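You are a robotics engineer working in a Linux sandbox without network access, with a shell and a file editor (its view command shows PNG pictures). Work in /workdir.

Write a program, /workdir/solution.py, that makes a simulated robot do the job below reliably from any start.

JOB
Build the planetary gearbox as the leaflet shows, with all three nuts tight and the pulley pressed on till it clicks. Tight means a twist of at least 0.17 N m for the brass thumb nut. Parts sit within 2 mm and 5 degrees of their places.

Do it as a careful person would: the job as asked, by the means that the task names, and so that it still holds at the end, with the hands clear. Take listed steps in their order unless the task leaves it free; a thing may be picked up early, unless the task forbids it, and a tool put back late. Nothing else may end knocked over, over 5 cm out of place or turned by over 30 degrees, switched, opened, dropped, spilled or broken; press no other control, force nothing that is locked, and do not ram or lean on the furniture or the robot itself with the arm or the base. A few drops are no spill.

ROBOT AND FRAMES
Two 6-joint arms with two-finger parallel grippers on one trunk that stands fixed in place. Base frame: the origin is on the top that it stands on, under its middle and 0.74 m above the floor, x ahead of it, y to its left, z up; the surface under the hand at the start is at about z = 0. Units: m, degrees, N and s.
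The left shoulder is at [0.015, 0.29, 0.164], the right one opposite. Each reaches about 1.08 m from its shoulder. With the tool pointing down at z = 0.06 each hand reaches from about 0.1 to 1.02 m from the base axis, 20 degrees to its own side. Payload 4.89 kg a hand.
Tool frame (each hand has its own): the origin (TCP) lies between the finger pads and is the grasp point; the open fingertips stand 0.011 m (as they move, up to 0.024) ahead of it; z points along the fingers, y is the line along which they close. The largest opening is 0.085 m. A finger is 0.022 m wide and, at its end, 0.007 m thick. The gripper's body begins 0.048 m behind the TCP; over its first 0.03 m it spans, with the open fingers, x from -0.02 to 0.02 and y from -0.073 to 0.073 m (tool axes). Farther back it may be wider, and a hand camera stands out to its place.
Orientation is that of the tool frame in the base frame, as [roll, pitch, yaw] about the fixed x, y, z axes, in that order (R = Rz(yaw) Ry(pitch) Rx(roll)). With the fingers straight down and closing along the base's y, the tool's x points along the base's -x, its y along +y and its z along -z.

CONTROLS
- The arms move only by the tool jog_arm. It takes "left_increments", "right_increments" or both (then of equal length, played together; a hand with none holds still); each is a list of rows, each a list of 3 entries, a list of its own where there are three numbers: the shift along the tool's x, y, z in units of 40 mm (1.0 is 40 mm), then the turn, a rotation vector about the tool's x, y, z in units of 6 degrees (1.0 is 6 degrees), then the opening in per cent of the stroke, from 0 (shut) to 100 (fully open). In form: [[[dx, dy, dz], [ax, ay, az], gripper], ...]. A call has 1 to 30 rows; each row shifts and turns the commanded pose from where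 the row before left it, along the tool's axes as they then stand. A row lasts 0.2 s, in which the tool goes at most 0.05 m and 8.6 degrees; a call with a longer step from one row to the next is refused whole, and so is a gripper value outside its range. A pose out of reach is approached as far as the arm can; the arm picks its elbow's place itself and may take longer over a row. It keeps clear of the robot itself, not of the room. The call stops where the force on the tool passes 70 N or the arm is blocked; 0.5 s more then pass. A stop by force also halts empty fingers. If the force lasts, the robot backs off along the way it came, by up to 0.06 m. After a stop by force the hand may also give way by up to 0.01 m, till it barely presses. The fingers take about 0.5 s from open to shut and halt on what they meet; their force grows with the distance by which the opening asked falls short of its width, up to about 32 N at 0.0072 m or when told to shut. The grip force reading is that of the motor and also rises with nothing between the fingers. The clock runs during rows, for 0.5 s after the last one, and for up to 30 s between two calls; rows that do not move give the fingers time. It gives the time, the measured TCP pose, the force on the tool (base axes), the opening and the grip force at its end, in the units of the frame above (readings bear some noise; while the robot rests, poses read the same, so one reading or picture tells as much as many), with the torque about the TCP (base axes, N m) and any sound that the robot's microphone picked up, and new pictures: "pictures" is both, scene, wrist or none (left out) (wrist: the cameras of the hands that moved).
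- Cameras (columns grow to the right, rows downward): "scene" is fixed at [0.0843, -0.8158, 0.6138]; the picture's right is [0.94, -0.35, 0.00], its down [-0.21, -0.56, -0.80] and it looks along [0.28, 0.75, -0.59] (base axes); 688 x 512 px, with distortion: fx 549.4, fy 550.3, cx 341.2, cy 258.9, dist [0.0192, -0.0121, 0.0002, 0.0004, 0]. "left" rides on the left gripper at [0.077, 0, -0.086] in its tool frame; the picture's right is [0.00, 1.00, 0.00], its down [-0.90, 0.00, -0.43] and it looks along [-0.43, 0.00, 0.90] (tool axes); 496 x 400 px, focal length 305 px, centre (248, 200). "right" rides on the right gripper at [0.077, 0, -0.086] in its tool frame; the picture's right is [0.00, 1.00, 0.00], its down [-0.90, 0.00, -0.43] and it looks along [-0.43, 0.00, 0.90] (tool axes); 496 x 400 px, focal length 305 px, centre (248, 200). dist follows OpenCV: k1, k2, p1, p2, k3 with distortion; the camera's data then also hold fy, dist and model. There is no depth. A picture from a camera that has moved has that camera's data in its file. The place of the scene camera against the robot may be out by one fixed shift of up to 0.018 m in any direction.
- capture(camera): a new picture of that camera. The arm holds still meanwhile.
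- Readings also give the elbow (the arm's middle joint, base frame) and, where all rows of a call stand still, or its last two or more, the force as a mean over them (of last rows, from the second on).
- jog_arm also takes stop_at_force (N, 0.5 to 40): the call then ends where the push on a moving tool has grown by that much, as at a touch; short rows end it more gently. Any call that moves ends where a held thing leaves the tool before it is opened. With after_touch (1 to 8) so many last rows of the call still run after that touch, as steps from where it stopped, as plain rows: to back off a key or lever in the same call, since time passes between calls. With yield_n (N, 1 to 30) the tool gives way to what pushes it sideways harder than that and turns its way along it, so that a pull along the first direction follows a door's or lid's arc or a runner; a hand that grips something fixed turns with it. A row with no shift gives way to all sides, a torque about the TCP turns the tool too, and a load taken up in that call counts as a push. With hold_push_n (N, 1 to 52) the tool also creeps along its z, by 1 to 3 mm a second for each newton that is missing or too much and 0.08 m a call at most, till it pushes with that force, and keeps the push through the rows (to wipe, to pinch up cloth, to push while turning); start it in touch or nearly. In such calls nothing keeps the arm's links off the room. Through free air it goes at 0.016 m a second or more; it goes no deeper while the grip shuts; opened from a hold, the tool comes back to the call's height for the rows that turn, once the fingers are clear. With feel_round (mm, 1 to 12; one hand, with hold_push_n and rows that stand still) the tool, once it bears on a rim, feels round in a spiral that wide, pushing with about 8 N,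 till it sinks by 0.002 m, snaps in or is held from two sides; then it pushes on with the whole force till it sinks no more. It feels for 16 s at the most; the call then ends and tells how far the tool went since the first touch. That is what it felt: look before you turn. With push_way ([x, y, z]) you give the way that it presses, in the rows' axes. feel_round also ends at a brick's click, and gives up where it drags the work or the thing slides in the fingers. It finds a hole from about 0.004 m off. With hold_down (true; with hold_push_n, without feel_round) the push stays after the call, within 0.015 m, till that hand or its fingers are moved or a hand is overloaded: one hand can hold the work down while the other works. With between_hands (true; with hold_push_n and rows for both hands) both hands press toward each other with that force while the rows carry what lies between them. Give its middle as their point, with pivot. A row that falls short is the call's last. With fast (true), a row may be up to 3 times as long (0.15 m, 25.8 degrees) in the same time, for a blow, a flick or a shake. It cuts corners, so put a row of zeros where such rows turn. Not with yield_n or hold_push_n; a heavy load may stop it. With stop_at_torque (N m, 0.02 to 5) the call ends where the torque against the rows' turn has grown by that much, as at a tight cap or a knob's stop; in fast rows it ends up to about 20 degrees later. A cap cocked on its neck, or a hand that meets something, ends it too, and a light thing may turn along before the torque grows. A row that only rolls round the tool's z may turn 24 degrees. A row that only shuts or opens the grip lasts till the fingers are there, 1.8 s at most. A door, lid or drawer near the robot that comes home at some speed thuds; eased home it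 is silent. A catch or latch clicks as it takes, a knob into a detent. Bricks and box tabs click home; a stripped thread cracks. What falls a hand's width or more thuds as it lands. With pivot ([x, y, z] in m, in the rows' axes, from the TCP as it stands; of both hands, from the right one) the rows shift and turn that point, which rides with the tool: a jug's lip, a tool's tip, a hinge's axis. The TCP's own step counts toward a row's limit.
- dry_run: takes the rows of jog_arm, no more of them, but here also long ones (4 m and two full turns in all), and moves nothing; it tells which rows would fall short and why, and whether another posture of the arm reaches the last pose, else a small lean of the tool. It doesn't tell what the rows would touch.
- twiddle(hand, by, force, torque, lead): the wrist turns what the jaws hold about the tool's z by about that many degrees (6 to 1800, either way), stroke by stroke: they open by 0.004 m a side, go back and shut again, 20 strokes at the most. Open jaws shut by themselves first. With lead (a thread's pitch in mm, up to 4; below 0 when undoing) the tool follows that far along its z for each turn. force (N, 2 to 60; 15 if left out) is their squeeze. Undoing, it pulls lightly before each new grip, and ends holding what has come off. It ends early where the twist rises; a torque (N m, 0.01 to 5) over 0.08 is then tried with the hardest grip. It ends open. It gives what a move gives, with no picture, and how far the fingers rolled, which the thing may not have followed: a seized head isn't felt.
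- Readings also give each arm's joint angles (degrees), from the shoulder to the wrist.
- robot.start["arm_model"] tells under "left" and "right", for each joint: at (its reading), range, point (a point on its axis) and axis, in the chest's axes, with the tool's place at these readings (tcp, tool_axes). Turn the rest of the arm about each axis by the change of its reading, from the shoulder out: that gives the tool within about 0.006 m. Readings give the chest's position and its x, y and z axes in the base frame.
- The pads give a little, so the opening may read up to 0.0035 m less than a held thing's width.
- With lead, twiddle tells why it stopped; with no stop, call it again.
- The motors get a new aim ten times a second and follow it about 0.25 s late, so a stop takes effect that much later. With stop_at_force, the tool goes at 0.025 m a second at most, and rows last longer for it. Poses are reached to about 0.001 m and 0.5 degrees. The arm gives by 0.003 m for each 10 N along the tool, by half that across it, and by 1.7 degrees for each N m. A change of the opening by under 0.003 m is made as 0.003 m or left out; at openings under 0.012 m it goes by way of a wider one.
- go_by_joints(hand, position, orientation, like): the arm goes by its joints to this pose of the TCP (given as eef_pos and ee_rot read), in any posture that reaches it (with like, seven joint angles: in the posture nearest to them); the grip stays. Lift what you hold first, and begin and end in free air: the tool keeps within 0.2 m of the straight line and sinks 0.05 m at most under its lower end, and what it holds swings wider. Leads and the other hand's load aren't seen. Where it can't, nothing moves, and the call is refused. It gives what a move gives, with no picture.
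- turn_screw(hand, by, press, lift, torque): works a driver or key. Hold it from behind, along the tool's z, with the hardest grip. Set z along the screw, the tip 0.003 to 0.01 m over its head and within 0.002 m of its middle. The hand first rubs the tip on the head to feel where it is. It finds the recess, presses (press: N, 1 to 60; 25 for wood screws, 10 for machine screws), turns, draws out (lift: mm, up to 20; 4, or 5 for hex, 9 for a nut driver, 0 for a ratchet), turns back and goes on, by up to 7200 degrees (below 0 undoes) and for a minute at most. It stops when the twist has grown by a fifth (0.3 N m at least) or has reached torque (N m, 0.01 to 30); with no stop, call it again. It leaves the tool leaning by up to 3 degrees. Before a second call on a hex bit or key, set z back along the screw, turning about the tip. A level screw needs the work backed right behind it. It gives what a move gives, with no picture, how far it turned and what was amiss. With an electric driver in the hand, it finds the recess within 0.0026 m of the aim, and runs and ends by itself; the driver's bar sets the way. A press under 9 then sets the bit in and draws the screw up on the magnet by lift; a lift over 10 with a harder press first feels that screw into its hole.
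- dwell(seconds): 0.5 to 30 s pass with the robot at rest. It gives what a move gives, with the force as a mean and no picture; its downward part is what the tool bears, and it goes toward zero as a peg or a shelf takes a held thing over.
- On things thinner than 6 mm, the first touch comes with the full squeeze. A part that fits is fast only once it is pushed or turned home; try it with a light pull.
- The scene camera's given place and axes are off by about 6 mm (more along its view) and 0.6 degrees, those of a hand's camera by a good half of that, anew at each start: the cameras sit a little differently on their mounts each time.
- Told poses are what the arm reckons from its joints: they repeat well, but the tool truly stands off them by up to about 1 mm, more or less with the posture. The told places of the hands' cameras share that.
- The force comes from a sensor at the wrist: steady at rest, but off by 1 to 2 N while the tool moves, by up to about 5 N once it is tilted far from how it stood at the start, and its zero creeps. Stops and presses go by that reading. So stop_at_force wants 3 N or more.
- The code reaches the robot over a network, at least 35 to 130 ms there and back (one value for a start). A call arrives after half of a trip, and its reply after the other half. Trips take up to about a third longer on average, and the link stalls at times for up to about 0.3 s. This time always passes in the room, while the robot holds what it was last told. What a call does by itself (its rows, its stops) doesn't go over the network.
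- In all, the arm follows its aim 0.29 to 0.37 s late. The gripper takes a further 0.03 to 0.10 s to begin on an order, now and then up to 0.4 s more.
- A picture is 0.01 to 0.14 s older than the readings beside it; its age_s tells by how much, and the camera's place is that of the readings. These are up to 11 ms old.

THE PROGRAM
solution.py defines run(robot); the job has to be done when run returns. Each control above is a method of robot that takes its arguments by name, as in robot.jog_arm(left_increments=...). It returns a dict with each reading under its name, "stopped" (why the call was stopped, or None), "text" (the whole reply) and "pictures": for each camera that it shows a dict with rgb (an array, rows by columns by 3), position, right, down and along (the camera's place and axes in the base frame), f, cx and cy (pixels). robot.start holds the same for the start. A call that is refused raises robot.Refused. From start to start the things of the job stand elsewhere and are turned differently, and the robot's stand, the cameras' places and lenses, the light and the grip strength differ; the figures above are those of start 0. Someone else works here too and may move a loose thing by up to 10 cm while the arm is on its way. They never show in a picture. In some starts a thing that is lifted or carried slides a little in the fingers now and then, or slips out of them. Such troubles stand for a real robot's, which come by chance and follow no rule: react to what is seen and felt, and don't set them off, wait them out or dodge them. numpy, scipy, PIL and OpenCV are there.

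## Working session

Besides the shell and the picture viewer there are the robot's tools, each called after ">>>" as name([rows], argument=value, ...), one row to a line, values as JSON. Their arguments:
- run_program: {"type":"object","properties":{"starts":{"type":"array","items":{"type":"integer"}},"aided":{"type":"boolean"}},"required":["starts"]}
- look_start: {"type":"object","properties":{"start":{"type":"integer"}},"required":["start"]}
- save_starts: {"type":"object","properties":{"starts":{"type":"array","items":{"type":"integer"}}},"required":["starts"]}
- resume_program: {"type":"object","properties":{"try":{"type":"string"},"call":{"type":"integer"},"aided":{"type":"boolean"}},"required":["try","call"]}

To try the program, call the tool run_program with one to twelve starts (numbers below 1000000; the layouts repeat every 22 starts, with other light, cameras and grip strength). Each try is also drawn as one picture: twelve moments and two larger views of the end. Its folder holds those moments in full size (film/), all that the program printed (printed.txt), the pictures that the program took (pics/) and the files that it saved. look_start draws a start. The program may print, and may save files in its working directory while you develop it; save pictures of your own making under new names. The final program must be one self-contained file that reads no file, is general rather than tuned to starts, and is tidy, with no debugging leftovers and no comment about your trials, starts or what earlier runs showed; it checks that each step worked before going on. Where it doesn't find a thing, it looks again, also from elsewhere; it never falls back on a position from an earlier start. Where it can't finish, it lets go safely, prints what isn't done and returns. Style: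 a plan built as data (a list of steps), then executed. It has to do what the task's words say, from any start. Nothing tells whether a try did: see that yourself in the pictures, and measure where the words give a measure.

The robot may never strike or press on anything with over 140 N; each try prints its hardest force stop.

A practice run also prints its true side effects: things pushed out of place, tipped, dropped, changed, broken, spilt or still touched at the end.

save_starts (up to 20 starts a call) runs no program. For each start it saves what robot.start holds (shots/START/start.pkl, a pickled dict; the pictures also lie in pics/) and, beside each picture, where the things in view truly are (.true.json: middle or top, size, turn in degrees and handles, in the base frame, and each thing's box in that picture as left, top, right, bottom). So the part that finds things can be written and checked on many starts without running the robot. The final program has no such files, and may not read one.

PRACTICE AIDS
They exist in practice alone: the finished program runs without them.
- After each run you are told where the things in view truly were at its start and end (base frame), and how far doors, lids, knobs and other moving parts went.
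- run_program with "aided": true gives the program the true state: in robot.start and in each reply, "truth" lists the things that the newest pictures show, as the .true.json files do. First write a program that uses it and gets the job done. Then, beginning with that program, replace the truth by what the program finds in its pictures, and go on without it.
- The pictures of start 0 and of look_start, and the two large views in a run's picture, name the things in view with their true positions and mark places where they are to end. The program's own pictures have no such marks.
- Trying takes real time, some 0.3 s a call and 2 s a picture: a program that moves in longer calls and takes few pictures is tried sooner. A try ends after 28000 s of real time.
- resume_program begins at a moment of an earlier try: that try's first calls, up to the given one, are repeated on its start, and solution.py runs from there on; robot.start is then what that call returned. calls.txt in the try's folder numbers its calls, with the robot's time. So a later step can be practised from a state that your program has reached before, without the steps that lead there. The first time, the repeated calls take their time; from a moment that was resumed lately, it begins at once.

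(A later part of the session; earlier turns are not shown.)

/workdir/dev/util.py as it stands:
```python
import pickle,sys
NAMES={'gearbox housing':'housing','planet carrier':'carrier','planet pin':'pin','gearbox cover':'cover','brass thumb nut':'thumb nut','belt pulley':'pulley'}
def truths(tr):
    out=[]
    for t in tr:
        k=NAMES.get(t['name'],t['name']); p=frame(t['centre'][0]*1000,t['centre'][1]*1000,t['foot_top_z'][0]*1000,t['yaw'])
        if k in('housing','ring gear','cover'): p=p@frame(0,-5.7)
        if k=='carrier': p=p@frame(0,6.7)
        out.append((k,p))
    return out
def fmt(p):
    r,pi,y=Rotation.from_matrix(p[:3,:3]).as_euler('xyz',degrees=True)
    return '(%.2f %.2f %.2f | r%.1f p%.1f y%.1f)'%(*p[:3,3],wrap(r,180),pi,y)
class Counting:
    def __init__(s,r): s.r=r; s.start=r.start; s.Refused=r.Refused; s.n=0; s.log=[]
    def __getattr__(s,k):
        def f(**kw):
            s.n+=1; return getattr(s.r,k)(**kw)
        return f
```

```bash
cd /workdir && wc -l src/*.py && cat mk.sh
```

```text
  289 src/p1_shapes.py
  368 src/p2_vision.py
  193 src/p3_arm.py
  126 src/p4_grips.py
  345 src/p5_table.py
  362 src/p6_build.py
 1683 total
# sh mk.sh dev "<extra line>"  |  sh mk.sh final
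cd /workdir; cat src/p[1-9]_*.py | grep -v '#D$' | sed 's/#F //' > core.py
if [ "$1" = final ]; then cp core.py solution.py; else (cat src/p[1-9]_*.py dev/util.py dev/hook.py; echo "$2") > solution.py; fi
```

```bash
cd /workdir && cat src/p6_build.py
```

```text
# ---------------------------------------------------------------- the plan

@dataclass(frozen=True)
class Step:
    """One thing to do with one part. Heights are above the housing's foot: seat is that of the part's foot when it
    is home, entry that at which it can first meet the gearbox. The fingertips hold the part tip above its foot.
    The remedies are tried in turn where it catches on its way in."""
    action: str
    kind: str
    tip: float = 0.0
    seat: float = 0.0
    entry: float = 0.0
    place: tuple = (0.0, 0.0)
    rides_on: str = "housing"
    remedies: tuple = ("rub", "hard rub", "feel")

    def __str__(self):
        return f"{self.action} the {self.kind}"


PLAN = [
    Step("explore", "table"),
    Step("stand", "housing"),
    Step("seat", "large bearing", tip=6.8, seat=8, entry=14, remedies=("rub", "feel", "hard rub")),
    Step("seat", "carrier", tip=30.5, seat=1, entry=20),
    *[Step("seat", "pin", tip=14, seat=24, entry=30, place=hole, rides_on="carrier") for hole in PIN_HOLES],
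    Step("seat", "ring gear", tip=3, seat=30, entry=69),
    *[Step("seat", "planet gear", tip=14.5, seat=30, entry=54, place=pin, rides_on="carrier") for pin in PIN_HOLES],
    Step("seat", "sun gear", tip=27, seat=30, entry=43),
    Step("seat", "cover", tip=19.5, seat=44, entry=89),
    *[Step("screw", "thumb nut", tip=5.5, seat=62, entry=69, place=stud) for stud in STUDS],
    Step("seat", "small bearing", tip=6, seat=66, entry=89),
    Step("seat", "pulley", tip=2, seat=78, entry=89),
    Step("press", "pulley"),
]
ATTEMPTS = 12
HOME_WITHIN = 1.5
RUBS = {"rub": (0.7, 6), "hard rub": (1.4, 10), "last push": (0.5, 12)}
NUT_TORQUES = (0.24, 0.2)
PRESS_FORCES = (20, 32, 45)


class Gearbox(Table):
    """Carries out the steps of the plan."""

    def part(self, kind):
        return next(thing for thing in self.built if thing.kind == kind)

    def all_of(self, *kinds):
        return [thing for thing in self.built if thing.kind in kinds]

    def shift(self, things, moved):
        """Moves things of the gearbox as a fit has moved the first of them."""
        motion = moved.pose @ inv(things[0].pose)
        for thing in things:
            thing.pose = motion @ thing.pose

    def measure(self, view):
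        """Brings the gearbox's place, and the turn of its carrier, up to date; tells whether it was found."""
        held = [self.load.at(view.tool @ self.load.pose)] if self.load else []
        top = self.all_of(*FLANGED)[-1]
        others = held + [thing for thing in self.built if thing is not top]
        moved, = fit([search(top, view, spread((5, 5), step=1), (-2, 0, 2), others)], [view], others=others)
        score = edge_score(moved, view, others)
        LOG("gearbox by", top.kind, fmt(inv(top.pose) @ moved.pose), round(score, 2))  #D
        if score < 0.4:
            return False
        self.shift([top] + others[len(held):], moved)
        if self.all_of("carrier") and not self.all_of("cover"):
            self.measure_rotor(view, held)
        return True

    def measure_rotor(self, view, held):
        """Brings the turn of the carrier, and that of each planet gear on it, up to date."""
        rotor, marks = self.all_of("carrier", "pin", "planet gear"), self.all_of("carrier", "pin")
        others = held + [thing for thing in self.built if thing not in rotor]

        def turned(angle):
            motion = rotor[0].pose @ frame(yaw=angle) @ inv(rotor[0].pose)
            return [thing.at(motion @ thing.pose) for thing in marks]

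        best = max(range(-30, 31, 2), key=lambda a: sum(edge_score(t, view, others) for t in turned(a)) - abs(a) / 300)
        self.shift(rotor, fit(turned(best), [view], (0.5, 0.5, 0, 0, 0, 3), others + self.all_of("planet gear"))[0])
        LOG("carrier", fmt(inv(self.built[0].pose) @ rotor[0].pose))  #D
        for planet in self.all_of("planet gear"):
            around = held + [thing for thing in self.built if thing is not planet]
            planet.pose = search(planet, view, spread((1, 1)), np.arange(-12, 12, 1.5), around).pose

    def seat_of(self, step):
        """The pose in which the part is home; gears are turned so that their teeth mesh."""
        housing = self.built[0].pose
        place = apply(self.part(step.rides_on).pose, [*step.place, 0])[:2]
        yaw = yaw_of(housing)
        if step.kind == "planet gear":
            bearing = heading(place - housing[:2, 3])
            yaw = bearing - (bearing - yaw_of(self.part("ring gear").pose) - 90) * RING_TEETH / PLANET_TEETH
        if step.kind == "sun gear":
            phases = []
            for planet in self.all_of("planet gear"):
                bearing = heading((planet.pose - housing)[:2, 3])
                facing = yaw_of(planet.pose) - bearing - 180
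                phases.append(SUN_TEETH * bearing + 180 - facing * PLANET_TEETH)
            LOG("sun phases", wrap(np.array(phases)).round())  #D
            yaw = heading(unit(np.array(phases)).sum(0)) / SUN_TEETH
        return frame(*place, step.seat, yaw)

    def fitting_pose(self, step):
        """Of the turns at which the part is the same, the seat that leaves the hand most room."""
        arm, seat, points, rated = self.arm, self.seat_of(step), self.obstacles(), []
        for turn in np.arange(0, 360, self.load.shape.period or 10):
            turned = seat @ frame(yaw=turn)
            tool = turned @ inv(self.load.pose)
            if arm.suits(tool):
                apart, twist = arm.clearance(tool, self.width + 7, points)[0], arm.polar(tool)[3]
                rated.append((min(apart, 6) - abs(twist) / 100 - abs(twist - arm.polar(arm.tool)[3]) / 50, turned))
        if not rated:
            raise Trouble(f"the {step.kind} cannot be fitted the way it is held")
        return max(rated, key=lambda r: r[0])[1]

    def fitters(self, step):
        """The arms that can work at the step's seat."""
        return [arm for arm in self.arms if arm.ease(self.seat_of(step)[:3, 3]) > 5]

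    def held_in(self, view):
        """Measures how the part sits in the fingers; tells whether it is still straight and firmly held."""
        tool, expected = view.tool, self.load.at(view.tool @ self.load.pose)
        wide, spin = float(expected.shape.radius > 30), 3 * bool(expected.shape.period)
        across, _, down = tool[:3, :3].T
        pads = tool @ frame(z=finger_reach(self.width) - 4)

        def slid(swing, play):
            swung = expected.at(pads @ frame(pitch=swing) @ inv(pads) @ expected.pose)
            return search(swung, view, spread((play, 5), (across, down)) + 5 * down)

        def score(thing):
            return edge_score(thing, view)

        best, = fit([search(expected, view, spread((1.5,), [across]))], [view], (1, 1, wide, wide, wide, spin))
        other, = fit([slid(0, 1)], [view], (0.5, 0.5, 1, 1, 1, spin))
        if max(score(best), score(other)) < 0.5:
            swung = max((slid(swing, 3) for swing in range(-45, 46, 3)), key=score)
            other, = fit([swung], [view], (1, 1, 1, 2, 2, spin))
        LOG("held", fmt(self.load.pose), "best", fmt(inv(tool) @ best.pose), "other", fmt(inv(tool) @ other.pose), np.round([score(best), score(other)], 2), truth_of(self.arm, expected), expected.middle.round(1))  #D
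        if score(other) > max(score(best) + 0.1, 0.42):
            self.load = self.load.at(inv(tool) @ other.pose)
            return norm(other.middle - expected.middle) < 2 and lean_of(other.pose) < 2
        if score(best) > 0.42:
            self.load = self.load.at(inv(tool) @ best.pose)
        return True

    def line_up(self, step):
        """Takes a look from beside the gearbox and brings the part over its seat. Gives the tool's pose for the
        part at home, or None if the part has to be taken anew."""
        arm, radius = self.arm, self.load.shape.radius
        top = max(thing.skin[:, 2].max() for thing in self.built) + 16
        tool = at_height(self.fitting_pose(step), top) @ inv(self.load.pose)
        over = tool_down(*self.built[0].middle[:2], tool[2, 3], yaw_of(tool))
        bearings = (0,) if radius > 30 else range(-75, 76, 25)
        stations = filter(arm.suits, (over @ frame(*-min(60 + radius, 82) * unit(bearing)) for bearing in bearings))
        view = self.look_from(min(stations, key=lambda station: norm((station - arm.tool)[:2, 3]), default=over))
        if not self.held_in(view):
            return None
        if not self.measure(view):
            self.find_gearbox()
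            self.travel(at_height(self.fitting_pose(step), top) @ inv(self.load.pose))
        home = self.fitting_pose(step) @ inv(self.load.pose)
        above = raised(home, step.entry - step.seat + 5)
        with self.watching_load():
            arm.move(*arm.sweep(arm.tool, at_height(home, arm.tool[2, 3]), 26), raised(above, 6), above, step=27)
            arm.settle(above)
        return home

    def find_gearbox(self):
        """Looks for the gearbox from higher up, after it was not where it had been."""
        top = self.all_of(*FLANGED)[-1]
        view = self.look_from(self.arm.overlook(top.middle))
        found = relocate(top, view, 110)
        if found.score > 0.35:
            self.shift([top] + [thing for thing in self.built if thing is not top], found)
        if not self.measure(view):
            raise Trouble("the gearbox is not to be seen")

    def lower(self, home):
        """Lowers the part till it bears; gives how far the tool then stands above home."""
        arm = self.arm
        with self.watching_load():
            arm.jog(at_height(arm.tool, home[2, 3] - 2.5), step=1.6, rest=2, stop_at_force=5)
        LOG("lowered", fmt(inv(home) @ arm.tool), arm.read("wrist_force"))  #D
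        return arm.tool[2, 3] - home[2, 3]

    def rub(self, radius, push):
        """Leads the part round a small circle under a light push, and rocks it about its axis."""
        arm, period = self.arm, self.load.shape.period
        axis, rock = arm.tool @ self.load.pose, min(180 / period, period / 3) if period else 0
        circle = [nudged(axis, [*radius * unit(a), 0], rock * unit(a)[1] * Z) for a in range(0, 450, 45)]
        with self.watching_load():
            arm.jog(*[pose @ inv(self.load.pose) for pose in (*circle, axis)], rest=2, hold_push_n=push)
        LOG("rubbed", radius, fmt(inv(axis) @ arm.tool @ self.load.pose), arm.read("wrist_force"))  #D

    def work_in(self, step, home):
        """Lowers the part to its home, and feels for the way in where it catches; tells whether it got there."""
        fruitless, left = 0, self.lower(home)
        while left > HOME_WITHIN and fruitless < len(step.remedies):
            if step.remedies[fruitless] in RUBS:
                self.rub(*RUBS[step.remedies[fruitless]])
            else:
                self.arm.jog(rest=3, hold_push_n=10, feel_round=3)
                LOG("felt", fmt(inv(home) @ self.arm.tool), said(self.arm))  #D
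            before, left = left, self.lower(home)
            fruitless = 0 if before - left > HOME_WITHIN else fruitless + 1
        return left <= HOME_WITHIN

    def push_home(self, step, home):
        """Works the part in, with a last firm push if it stops just short."""
        if not self.work_in(step, home):
            return False
        if self.arm.tool[2, 3] - home[2, 3] > HOME_WITHIN / 2:
            self.rub(*RUBS["last push"])
            self.lower(home)
        return True

    def run_down(self, step, home):
        """Runs the nut down its stud and tightens it; if it binds on the way, takes it off again."""
        arm, torque = self.arm, NUT_TORQUES[0]
        if not self.work_in(step, raised(home, step.entry - step.seat - 1.2)):
            return False
        for _ in range(7):
            stopped = self.twiddle(1800, lead=1.0, torque=torque)["stopped"]
            LOG("twiddled", fmt(inv(home) @ arm.tool), said(arm), arm.read("wrist_torque"))  #D
            if stopped and arm.tool[2, 3] - home[2, 3] > 2:
                break
            if stopped and "torque asked for" in stopped:
                return True
            torque = NUT_TORQUES[1] if stopped else torque
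            arm.move(at_height(arm.tool, max(home[2, 3], arm.tool[2, 3])))
        for _ in range(4):
            self.twiddle(-1800, lead=-1.0)
            LOG("undone", fmt(inv(home) @ arm.tool), said(arm))  #D
            if arm.gap < self.width + 2:
                break
        arm.grip(0)
        return False

    def twiddle(self, degrees, **options):
        with self.watching_load():
            reply = self.arm.call("twiddle", hand=self.arm.side, by=degrees, force=15, **options)
        self.arm.opening = self.arm.gap
        return reply

    def confirm(self, placed):
        """Looks whether the part sits in its seat; if so, it stays a part of the gearbox."""
        arm, others = self.arm, list(self.built)
        self.built.append(placed)
        middle, height = self.built[0].middle[:2], max(placed.skin[:, 2].max(), 50) + 75
        yaws = [yaw_of(arm.tool)] + [heading(middle - placed.middle[:2]) + turn for turn in (0, 50, -50, 110)]
        stations = [tool_down(*middle, height, yaw) @ frame(-25) for yaw in yaws]
        for station in [stations[0], *filter(arm.suits, stations[1:])]:
            view = self.look_from(station)
            self.measure(view)
            seen, = fit([placed], [view], (1, 1, 0.2, 0.5, 0.5, 5 * bool(placed.shape.period)), others)
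            LOG("placed", fmt(inv(placed.pose) @ seen.pose), round(edge_score(seen, view, others), 2), truth_of(arm, placed))  #D
            if edge_score(seen, view, others) > 0.42 and norm((seen.middle - placed.middle)[:2]) < 2.2:
                return True
        self.built.pop()
        return False

    def fit_part(self, step, insert):
        """Takes the step's part, inserts it and checks that it is home."""
        if not self.take(self.candidate(step.kind), step.tip, self.fitters(step)):
            return False
        for _ in range(2):
            home = self.line_up(step)
            if home is None:
                break
            placed = self.load.at(home @ self.load.pose)
            if insert(step, home):
                self.let_go(max(self.width + 7, self.arm.opening), placed.shape.height - step.tip + 10)
                return self.confirm(placed)
            with self.watching_load():
                self.arm.move(at_height(self.arm.tool, home[2, 3] + step.entry - step.seat + 10), step=4)
        return False

    # ---- the actions of the plan: each makes one attempt, and tells whether the step is done

    def explore(self, step):
        self.look_around()
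        return True

    def stand(self, step):
        """Has the housing stand where a hand can reach all of its seats."""
        def margin(places):
            return np.minimum(np.max([arm.ease(places) for arm in self.arms], axis=0) - 60, places[..., 0] - 160)

        housing = self.candidate(step.kind)
        if margin(housing.middle) < 0:
            self.tow(housing, SPOTS[margin(SPOTS) > 15])
            return False
        self.loose.remove(housing)
        self.built.append(housing)
        return True

    def seat(self, step):
        return self.fit_part(step, self.push_home)

    def screw(self, step):
        return self.fit_part(step, self.run_down)

    def press(self, step):
        """Presses the part on with the shut fingertips, harder each time, till it has clicked."""
        arm, part = self.arm, self.part(step.kind)
        touch = tool_down(*part.middle[:2], part.skin[:, 2].max() + finger_reach(0), yaw_of(arm.tool))
        arm.grip(0)
        arm.move(at_height(touch, arm.tool[2, 3]), raised(touch, 8))
        arm.jog(raised(touch, -4), step=1.6, rest=2, stop_at_force=5)
        LOG("touched", fmt(inv(touch) @ arm.tool), arm.read("wrist_force"), arm.clicked)  #D
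        for force in PRESS_FORCES:
            arm.jog(rest=10, hold_push_n=force)
            LOG("pressed", force, fmt(inv(touch) @ arm.tool), arm.read("wrist_force"), arm.clicked)  #D
            if arm.clicked:
                break
        arm.jog(raised(touch, 60), step=20)
        return arm.clicked

    def put_aside(self):
        """Sets down what the hand holds."""
        if self.load:
            self.set_down([self.arm])

    def carry_out(self, step):
        """Makes attempts at a step till it is done."""
        attempt = getattr(self, step.action)
        for _ in range(ATTEMPTS):
            try:
                self.put_aside()
                if attempt(step):
                    return
            except (Trouble, self.arm.robot.Refused) as error:
                print(f"While trying to {step}: {error}.")
        raise Impasse(f"no attempt to {step} worked")

    def withdraw(self):
        """Sets down what is held, right below if need be, and takes the hand away."""
        for action in (self.put_aside, lambda: self.load and self.lay_down(10), self.park):
            try:
                action()
            except (Trouble, self.arm.robot.Refused) as error:
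                print(f"While withdrawing: {error}.")


def run(robot):
    gearbox, remaining = Gearbox(robot), list(PLAN)
    gearbox, remaining = HOOK(gearbox, remaining)  #D
    try:
        while remaining:
            SAVE(gearbox, remaining)  #D
            gearbox.carry_out(remaining[0])
            remaining.pop(0)
        print("The gearbox is built.")
    except Impasse as error:
        print(f"Stopped: {error}. Not done: {', '.join(map(str, remaining))}.")
    finally:
        gearbox.withdraw()
```

```bash
cd /workdir && cat src/p5_table.py
```

```text
# ---------------------------------------------------------------- the work on the table

CRUISE = 125.0
LOOSE_KINDS = ("housing", *NECKS, "shaft rest")
SPOTS = spread((160, 360), step=20) + [310, 0, 0]
FLANGED = ("housing", "ring gear", "cover")
NO_POINTS = np.empty((0, 3))

# Rounds of (x, distance to the side, height, yaw, pitch) from which each hand looks the table over.
SURVEYS = (((470, 230, 300, 180, 0), (310, 230, 300, 180, 0), (170, 170, 300, 180, 0), (180, 150, 270, 180, -25)),
           ((520, 400, 300, 150, 0), (330, 400, 240, 100, 0), (440, 110, 290, 180, 0), (300, 110, 230, 200, 0),
            (170, 130, 230, 130, -15)))

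# Where to look for a missing part, in this order: all over the table, or under one of the wide parts.
HIDING_PLACES = ("table", "carrier", "table", "cover", "ring gear", "table")


def merit(thing):
    return (thing.score + 0.1 * (lean_of(thing.pose) < 5)) * (1 + 0.4 * thing.detail)


class Table:
    """What lies where, and the two arms that look at it and move it."""

    def __init__(self, robot):
        readings = dict(robot.start)
        self.arms = [Arm(robot, side, readings) for side in ("left", "right")]
        self.arm = self.arms[1]
        self.fixed = [Thing("stand", np.eye(4))]
        self.loose, self.built = [], []
        self.load, self.width, self.landing = None, 0.0, None
        self.wall = self.kept_free = NO_POINTS
        self.surveys = itertools.cycle(SURVEYS[::-1])

    # ---- moving about

    def obstacles(self, without=None):
        things = self.fixed + self.loose + self.built
        bounds = [self.wall, self.kept_free] if self.load else [self.wall]
        return np.vstack(bounds + [thing.skin for thing in things if thing is not without])

    def lifted_clear(self, pose, points, margin):
        """The pose raised till the hand and its load keep the margin from everything."""
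        gap = self.arm.gap if self.load else STROKE
        while min(self.arm.clearance(pose, gap, points, self.load)) < margin and pose[2, 3] < 420:
            pose = raised(pose, 8)
        return pose

    def route(self, goal):
        """Poses to the goal over whatever is in the way; a load is carried low and slowly."""
        arm, points = self.arm, self.obstacles()
        step, margin, slope = (20, 15, 1.2) if self.load else (40, 24, 0.7)
        way = [arm.tool] + arm.sweep(arm.tool, goal, step)
        if self.load:
            way[1:-1] = [at_height(pose, min(way[0][2, 3], goal[2, 3])) for pose in way[1:-1]]
        else:
            way = [at_height(pose, max(pose[2, 3], CRUISE)) for pose in way]
        heights = np.array([self.lifted_clear(pose, points, margin)[2, 3] for pose in way])
        run = np.cumsum([0, *(norm((a - b)[:2, 3]) for a, b in zip(way, way[1:]))])
        heights = (heights - slope * abs(run - run[:, None])).max(1)
        return [at_height(pose, z) for pose, z in zip(way, heights)] + [goal]

    def travel(self, goal, look=False):
        go = self.arm.look if look else self.arm.move
        with self.watching_load():
            return go(*self.route(goal), step=32 if self.load else 49)

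    def look_from(self, pose):
        if not self.load:
            self.arm.opening = STROKE
        return self.travel(self.lifted_clear(pose, self.obstacles(), 15), look=True)

    def park(self):
        spot = tool_down(450, self.arm.sign * 600, 300, 180 + self.arm.sign * 40)
        if norm((self.arm.tool - spot)[:3, 3]) > 20:
            self.travel(spot)

    def use(self, arm):
        if arm is not self.arm:
            self.park()
            self.arm = arm

    # ---- looking

    def take_in(self, view, kinds=LOOSE_KINDS):
        """Brings the list of loose things up to date with a view; gives those found in it."""
        self.loose = [thing for thing in self.loose if not is_gone(thing, view)]
        cut_off = [thing for thing in self.loose if 0 < view.share_shown(thing) < 0.9]
        found = detect(view, kinds, self.fixed + self.built + cut_off)
        for new in found:
            rivals = [old for old in self.loose if old.excludes(new)]
            if all(merit(new) > merit(old) for old in rivals):
                self.loose = [old for old in self.loose if old not in rivals] + [new]
        LOG("found", [(t.kind, fmt(t.pose), round(t.score, 2)) for t in found])  #D
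        return found

    def survey_views(self, stations):
        views = []
        for arm in sorted(self.arms, key=lambda a: a is not self.arm):
            self.use(arm)
            views += [(arm, self.look_from(tool_down(x, arm.sign * y, z, arm.sign * yaw, pitch)))
                      for x, y, z, yaw, pitch in stations]
        return views

    def take_in_all(self, views, kinds=LOOSE_KINDS):
        """Takes in a survey; what it shows overrules what was known before."""
        self.loose = [replace(t, score=t.score / 2, detail=0) if t.kind in kinds else t for t in self.loose]
        for view in views:
            self.take_in(view, kinds)
        self.loose = [thing for thing in self.loose if not any(is_gone(thing, view) for view in views)]

    def survey(self, kinds=LOOSE_KINDS):
        """Looks the table over again, from other stations than the last time."""
        self.take_in_all([view for _, view in self.survey_views(next(self.surveys))], kinds)

    def look_around(self):
        """The first look: finds the leaflet and the parts, and the true places of the two hand cameras."""
        for arm in self.arms:
            arm.move(at_height(arm.tool, max(300, arm.tool[2, 3])))
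        self.use(self.arms[0])
        taken = self.survey_views(SURVEYS[0])
        self.fixed[1:] = find_leaflet([view for _, view in taken])
        self.take_in_all([view for _, view in taken], FLANGED)
        for arm in self.arms[::-1]:
            self.use(arm)
            self.calibrate()
        views = [View(view.picture, view.tool, arm.mount, view.gap) for arm, view in taken]
        self.fixed[1:] = find_leaflet(views)
        self.wall = spread((700, 250), (Y, Z), 30) + [self.fixed[-1].skin[:, 0].max() + 10, 0, 250]
        self.loose = []
        self.take_in_all(views)

    def views_round(self, part):
        """Poses from which the camera sees the part from all sides; near the arm's base they lean away from it."""
        arm = self.arm
        out = part.middle[:2] - arm.base
        for lean in (0, 12, 24, 36):
            top = nudged(frame(*part.middle), turn=lean * np.r_[unit(heading(out) + 90), 0])
            poses = [top @ tool_down(0, 0, z, arm.plane(out) + 180 + turn) @ frame(back)
                     for turn, back, z in ((-100, 0, 85), (-30, -20, 170), (30, -45, 75), (100, 0, 85))]
            if all(map(arm.suits, poses)):
                return poses
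        return []

    def calibrate(self):
        """Finds the camera's place on the hand, by looking at one large part from all sides."""
        arm = self.arm
        for _ in range(4):
            parts = [t for t in self.loose if t.kind in FLANGED and t.score > 0.45 and self.views_round(t)]
            if parts:
                part = max(parts, key=lambda thing: (thing.kind == "housing", thing.score))
                mount = find_mount(part, [self.look_from(pose) for pose in self.views_round(part)])
                if mount is not None:
                    arm.mount = mount
                    return
                self.loose.remove(part)
            self.survey(FLANGED)
            self.use(arm)
        raise Trouble(f"the {arm.side} hand's camera could not be calibrated")

    def lying(self, kind):
        return [thing for thing in self.loose if thing.kind == kind]

    def candidate(self, kind):
        """The likeliest loose part of this kind; it is searched for if none is known."""
        for place in HIDING_PLACES:
            if self.lying(kind):
                break
            if place == "table":
                self.survey()
            elif self.lying(place):
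                self.look_under(self.candidate(place))
        if not self.lying(kind):
            raise Impasse(f"no {kind} is to be seen")
        return max(self.lying(kind), key=lambda thing: min(thing.score, 0.45) + 0.15 * (lean_of(thing.pose) < 5)
                   + 0.05 * (self.arm.sign * thing.middle[1] > 0))

    def look_under(self, part):
        """Lifts the part well clear of its place, sets it down elsewhere and looks at where it stood."""
        self.kept_free = np.vstack([lifted(disc(r, part.middle[:2]), 20) for r in (10, part.shape.radius)])
        self.take(part, 0, [])
        self.look_near(part.middle)

    def inspect(self, hold):
        """Measures the part from close by, from the side from which it is to be taken."""
        part, arm = hold.part, self.arm
        station = nudged(hold.tool, part.middle - hold.tool[:3, 3]) @ frame(-25, 0, -85 - part.shape.radius / 2)
        view = self.look_from(station)
        self.loose = [t for t in self.loose if t.kind != part.kind or norm(t.middle - part.middle) > 5]
        found = [thing for thing in self.take_in(view) if thing.kind == part.kind]
        found += [thing for thing in [refined(part, view)] if thing.score > 0.55]
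        near = [thing for thing in found if norm(thing.middle - part.middle) < 30]
        if not near:
            self.look_near(part.middle)
            raise Trouble(f"the {part.kind} is not where it was")
        nearest = max(near, key=lambda thing: thing.score)
        self.loose = [thing for thing in self.loose if norm(thing.middle - nearest.middle) > 8] + [nearest]
        return nearest

    def look_near(self, point):
        """Takes in the surroundings of a point from higher up."""
        self.take_in(self.look_from(self.arm.overlook(point)))

    # ---- taking and setting down

    def best_hold(self, part, *choices):
        """The best hold of the first of the choices, as (holds, arms), that has one; its arm is then in use."""
        points = self.obstacles(part)
        for holds, arms in choices:
            rated = []
            for hold, arm in itertools.product(holds if arms else (), arms):
                for spare in (14, 7):
                    apart = arm.room(hold.tool, hold.width + spare, points)
                    if apart > 2:
                        cost = (hold.cost - min(apart, 10) - spare / 4 + abs(arm.polar(hold.tool)[3]) / 40
                                + 3 * (arm is not self.arm) - arm.sign * part.middle[1] / 100)
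                        rated.append(replace(hold, cost=cost, spare=spare, arm=arm))
                        break
            for hold in sorted(rated, key=lambda h: h.cost)[:50]:
                self.use(hold.arm)
                if hold.arm.reaches(hold.tool):
                    return hold
        raise Trouble(f"the {part.kind} cannot be gripped where it lies")

    def choose_hold(self, part, tip, fitters, arms):
        """The best way for one of the arms to take the part: so that a fitter can fit it, else as a relay."""
        return self.best_hold(part, (fitting_holds(part, tip), [arm for arm in arms if arm in fitters]),
                              (relay_holds(part), arms))

    def pick(self, part, hold):
        arm = self.arm
        back = finger_reach(hold.width) - apply(inv(hold.tool), part.skin)[:, 2].min() + 10
        arm.opening = hold.width + hold.spare
        arm.move(*self.route(hold.tool @ frame(z=-back - 15)), hold.tool @ frame(z=-back), step=40)
        blocked = arm.jog(hold.tool, step=4.5, stop_at_force=5)["stopped"]
        if not blocked:
            arm.grip(0)
        LOG("grip", round(arm.gap, 1), arm.read("grasp_force"), "err", fmt(inv(hold.tool) @ arm.tool), blocked)  #D
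        self.loose.remove(part)
        if blocked or not -3.5 < arm.gap - hold.width < 2:
            self.let_go(hold.width + hold.spare, back + 10)
            self.look_near(part.middle)
            raise Trouble(f"the fingers did not get hold of the {part.kind}")
        arm.clicked = False
        held = inv(arm.tool) @ hold.part.pose
        self.load, self.width = hold.part.at(nudged(held, (inv(hold.tool) @ hold.part.pose - held)[1, 3] * Y)), arm.gap
        self.landing = on_table(part.shape, np.eye(4)) if hold.landing is None else hold.landing

    @contextmanager
    def watching_load(self):
        """If the part has left the fingers in the enclosed moves, looks where it has fallen and raises Trouble."""
        try:
            yield
        finally:
            if self.load and self.arm.gap < self.width - 3.5:
                lost, self.load = self.load.at(self.arm.tool @ self.load.pose), None
                LOG("SLIP", lost.kind, fmt(lost.pose), "gearbox", self.built and (lost.middle - self.built[0].middle).round(), said(self.arm))  #D
                self.look_near(lost.middle)
                LOG("  lies", truth_of(self.arm, lost))  #D
                raise Trouble(f"the {lost.kind} slipped out of the fingers")

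    def let_go(self, opening, retreat):
        self.arm.grip(opening)
        self.load = None
        self.arm.move(self.arm.tool @ frame(z=-retreat), step=20)

    def lay_down(self, height):
        """Lowers the load till it bears or the tool is down at this height, and lets go of it."""
        arm, load = self.arm, self.load
        with self.watching_load():
            arm.jog(at_height(arm.tool, height), step=1.8, stop_at_force=3 + WEIGHTS.get(load.kind, 0))
        self.let_go(self.width + 12, finger_reach(self.width) - load.skin[:, 2].min() + 10)

    def set_down(self, fitters):
        """Sets the load down on a free spot from which one of the fitters can take it."""
        arm, load, points = self.arm, self.load, self.obstacles()
        away = norm((SPOTS - (arm.tool @ load.pose)[:3, 3])[:, :2], axis=1)
        room = cKDTree(points[:, :2]).query(SPOTS[:, :2])[0] - load.shape.radius
        ease = np.minimum(np.max([a.ease(SPOTS) for a in fitters], axis=0), arm.own_side(SPOTS))
        costs = away - 8 * np.minimum(room, 40) + 1e3 * (room < 12) + 1e3 * (ease < 20) + 300 * (away < 35)
        next_holds, rated = righting_holds(load.at(self.landing)), []
        for k, yaw in itertools.product(np.argsort(costs)[:24], range(0, 360, 30)):
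            spot = frame(*SPOTS[k], yaw)
            tool = spot @ self.landing @ inv(load.pose)
            apart = arm.room(tool, self.width + 12, points)
            if apart > 6:
                stuck = all(a.room(spot @ h.tool, h.width + 14, points) < 6 for a in self.arms for h in next_holds)
                twist = abs(arm.polar(tool)[3] - arm.polar(arm.tool)[3])
                rated.append((costs[k] + twist - 5 * apart + 500 * stuck, spot @ self.landing, tool))
        for _, pose, tool in sorted(rated, key=lambda r: r[0])[:20]:
            if arm.reaches(tool):
                self.travel(raised(tool, 16))
                self.lay_down(tool[2, 3] - 4)
                LOG("set down", load.kind, fmt(pose))  #D
                self.loose.append(Thing(load.kind, pose, score=1.0))
                self.kept_free = NO_POINTS
                return
        raise Trouble(f"there is no free spot for the {load.kind}")

    def take(self, part, tip, fitters):
        """Takes a part; tells whether it is now held so that it can be fitted."""
        part = self.inspect(self.choose_hold(part, tip, fitters, self.arms))
        hold = self.choose_hold(part, tip, fitters, [self.arm])
        LOG("hold", self.arm.side, fmt(hold.tool), hold.width, hold.spare, "relay" if hold.landing is not None else "direct", "part", fmt(part.pose))  #D
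        self.pick(part, hold)
        if hold.landing is not None:
            self.set_down(fitters or self.arms)
        return hold.landing is None

    def lane_for(self, part, goals):
        """Points along the straight way by which the part can slide to one of the goals with the fewest other
        parts in its way, and those parts."""
        here, rated = part.middle[:2], []
        keep_off = {thing: np.minimum(norm(thing.skin[:, :2] - here, axis=1) - 1, part.shape.radius + 12)
                    for thing in self.fixed + self.loose if thing is not part}
        for goal in goals:
            lane = np.linspace(part.pose[:3, 3], goal, 20)
            tree = cKDTree(lane[:, :2])
            met = [thing for thing, least in keep_off.items() if (tree.query(thing.skin[:, :2])[0] < least).any()]
            if all(thing.kind in NECKS for thing in met):
                rated.append((norm(goal[:2] - here) + 150 * len(met), lane, met))
        if not rated:
            raise Trouble(f"there is no way to a free spot for the {part.kind}")
        return min(rated, key=lambda r: r[0])[1:]

    def tow(self, housing, goals):
        """Draws the housing, which is too heavy to carry, to one of the goals, or takes one part out of its way."""
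        lane, met = self.lane_for(housing, goals)
        LOG("lane", lane[[0, -1]].round().tolist(), [(t.kind, t.middle.round().tolist()) for t in met])  #D
        if met:
            self.kept_free = np.vstack([lifted(disc(housing.shape.radius + 5, point[:2]), 0) for point in lane])
            self.take(met[0], 0, [])
            return
        way = (lane[-1] - lane[0]) / norm(lane[-1] - lane[0])
        housing = self.inspect(self.best_hold(housing, (towing_holds(housing, way), self.arms)))
        self.pick(housing, self.best_hold(housing, (towing_holds(housing, way), [self.arm])))
        arm, pads = self.arm, [0, 0, finger_reach(self.width) - 8]
        self.load, self.kept_free = None, NO_POINTS
        arm.jog(nudged(arm.tool, (lane[-1] + STUD_CIRCLE * way - apply(arm.tool, pads)) * [1, 1, 0]), step=8)
        housing = housing.at(frame(*(apply(arm.tool, pads) - STUD_CIRCLE * way)[:2], 0, yaw_of(housing.pose)))
        self.loose.append(housing)
        self.let_go(self.width + 14, 60)
        self.loose[-1] = relocate(housing, self.look_from(arm.overlook(housing.middle)), 40)
        LOG("towed", fmt(housing.pose), fmt(self.loose[-1].pose), self.loose[-1].score)  #D
```

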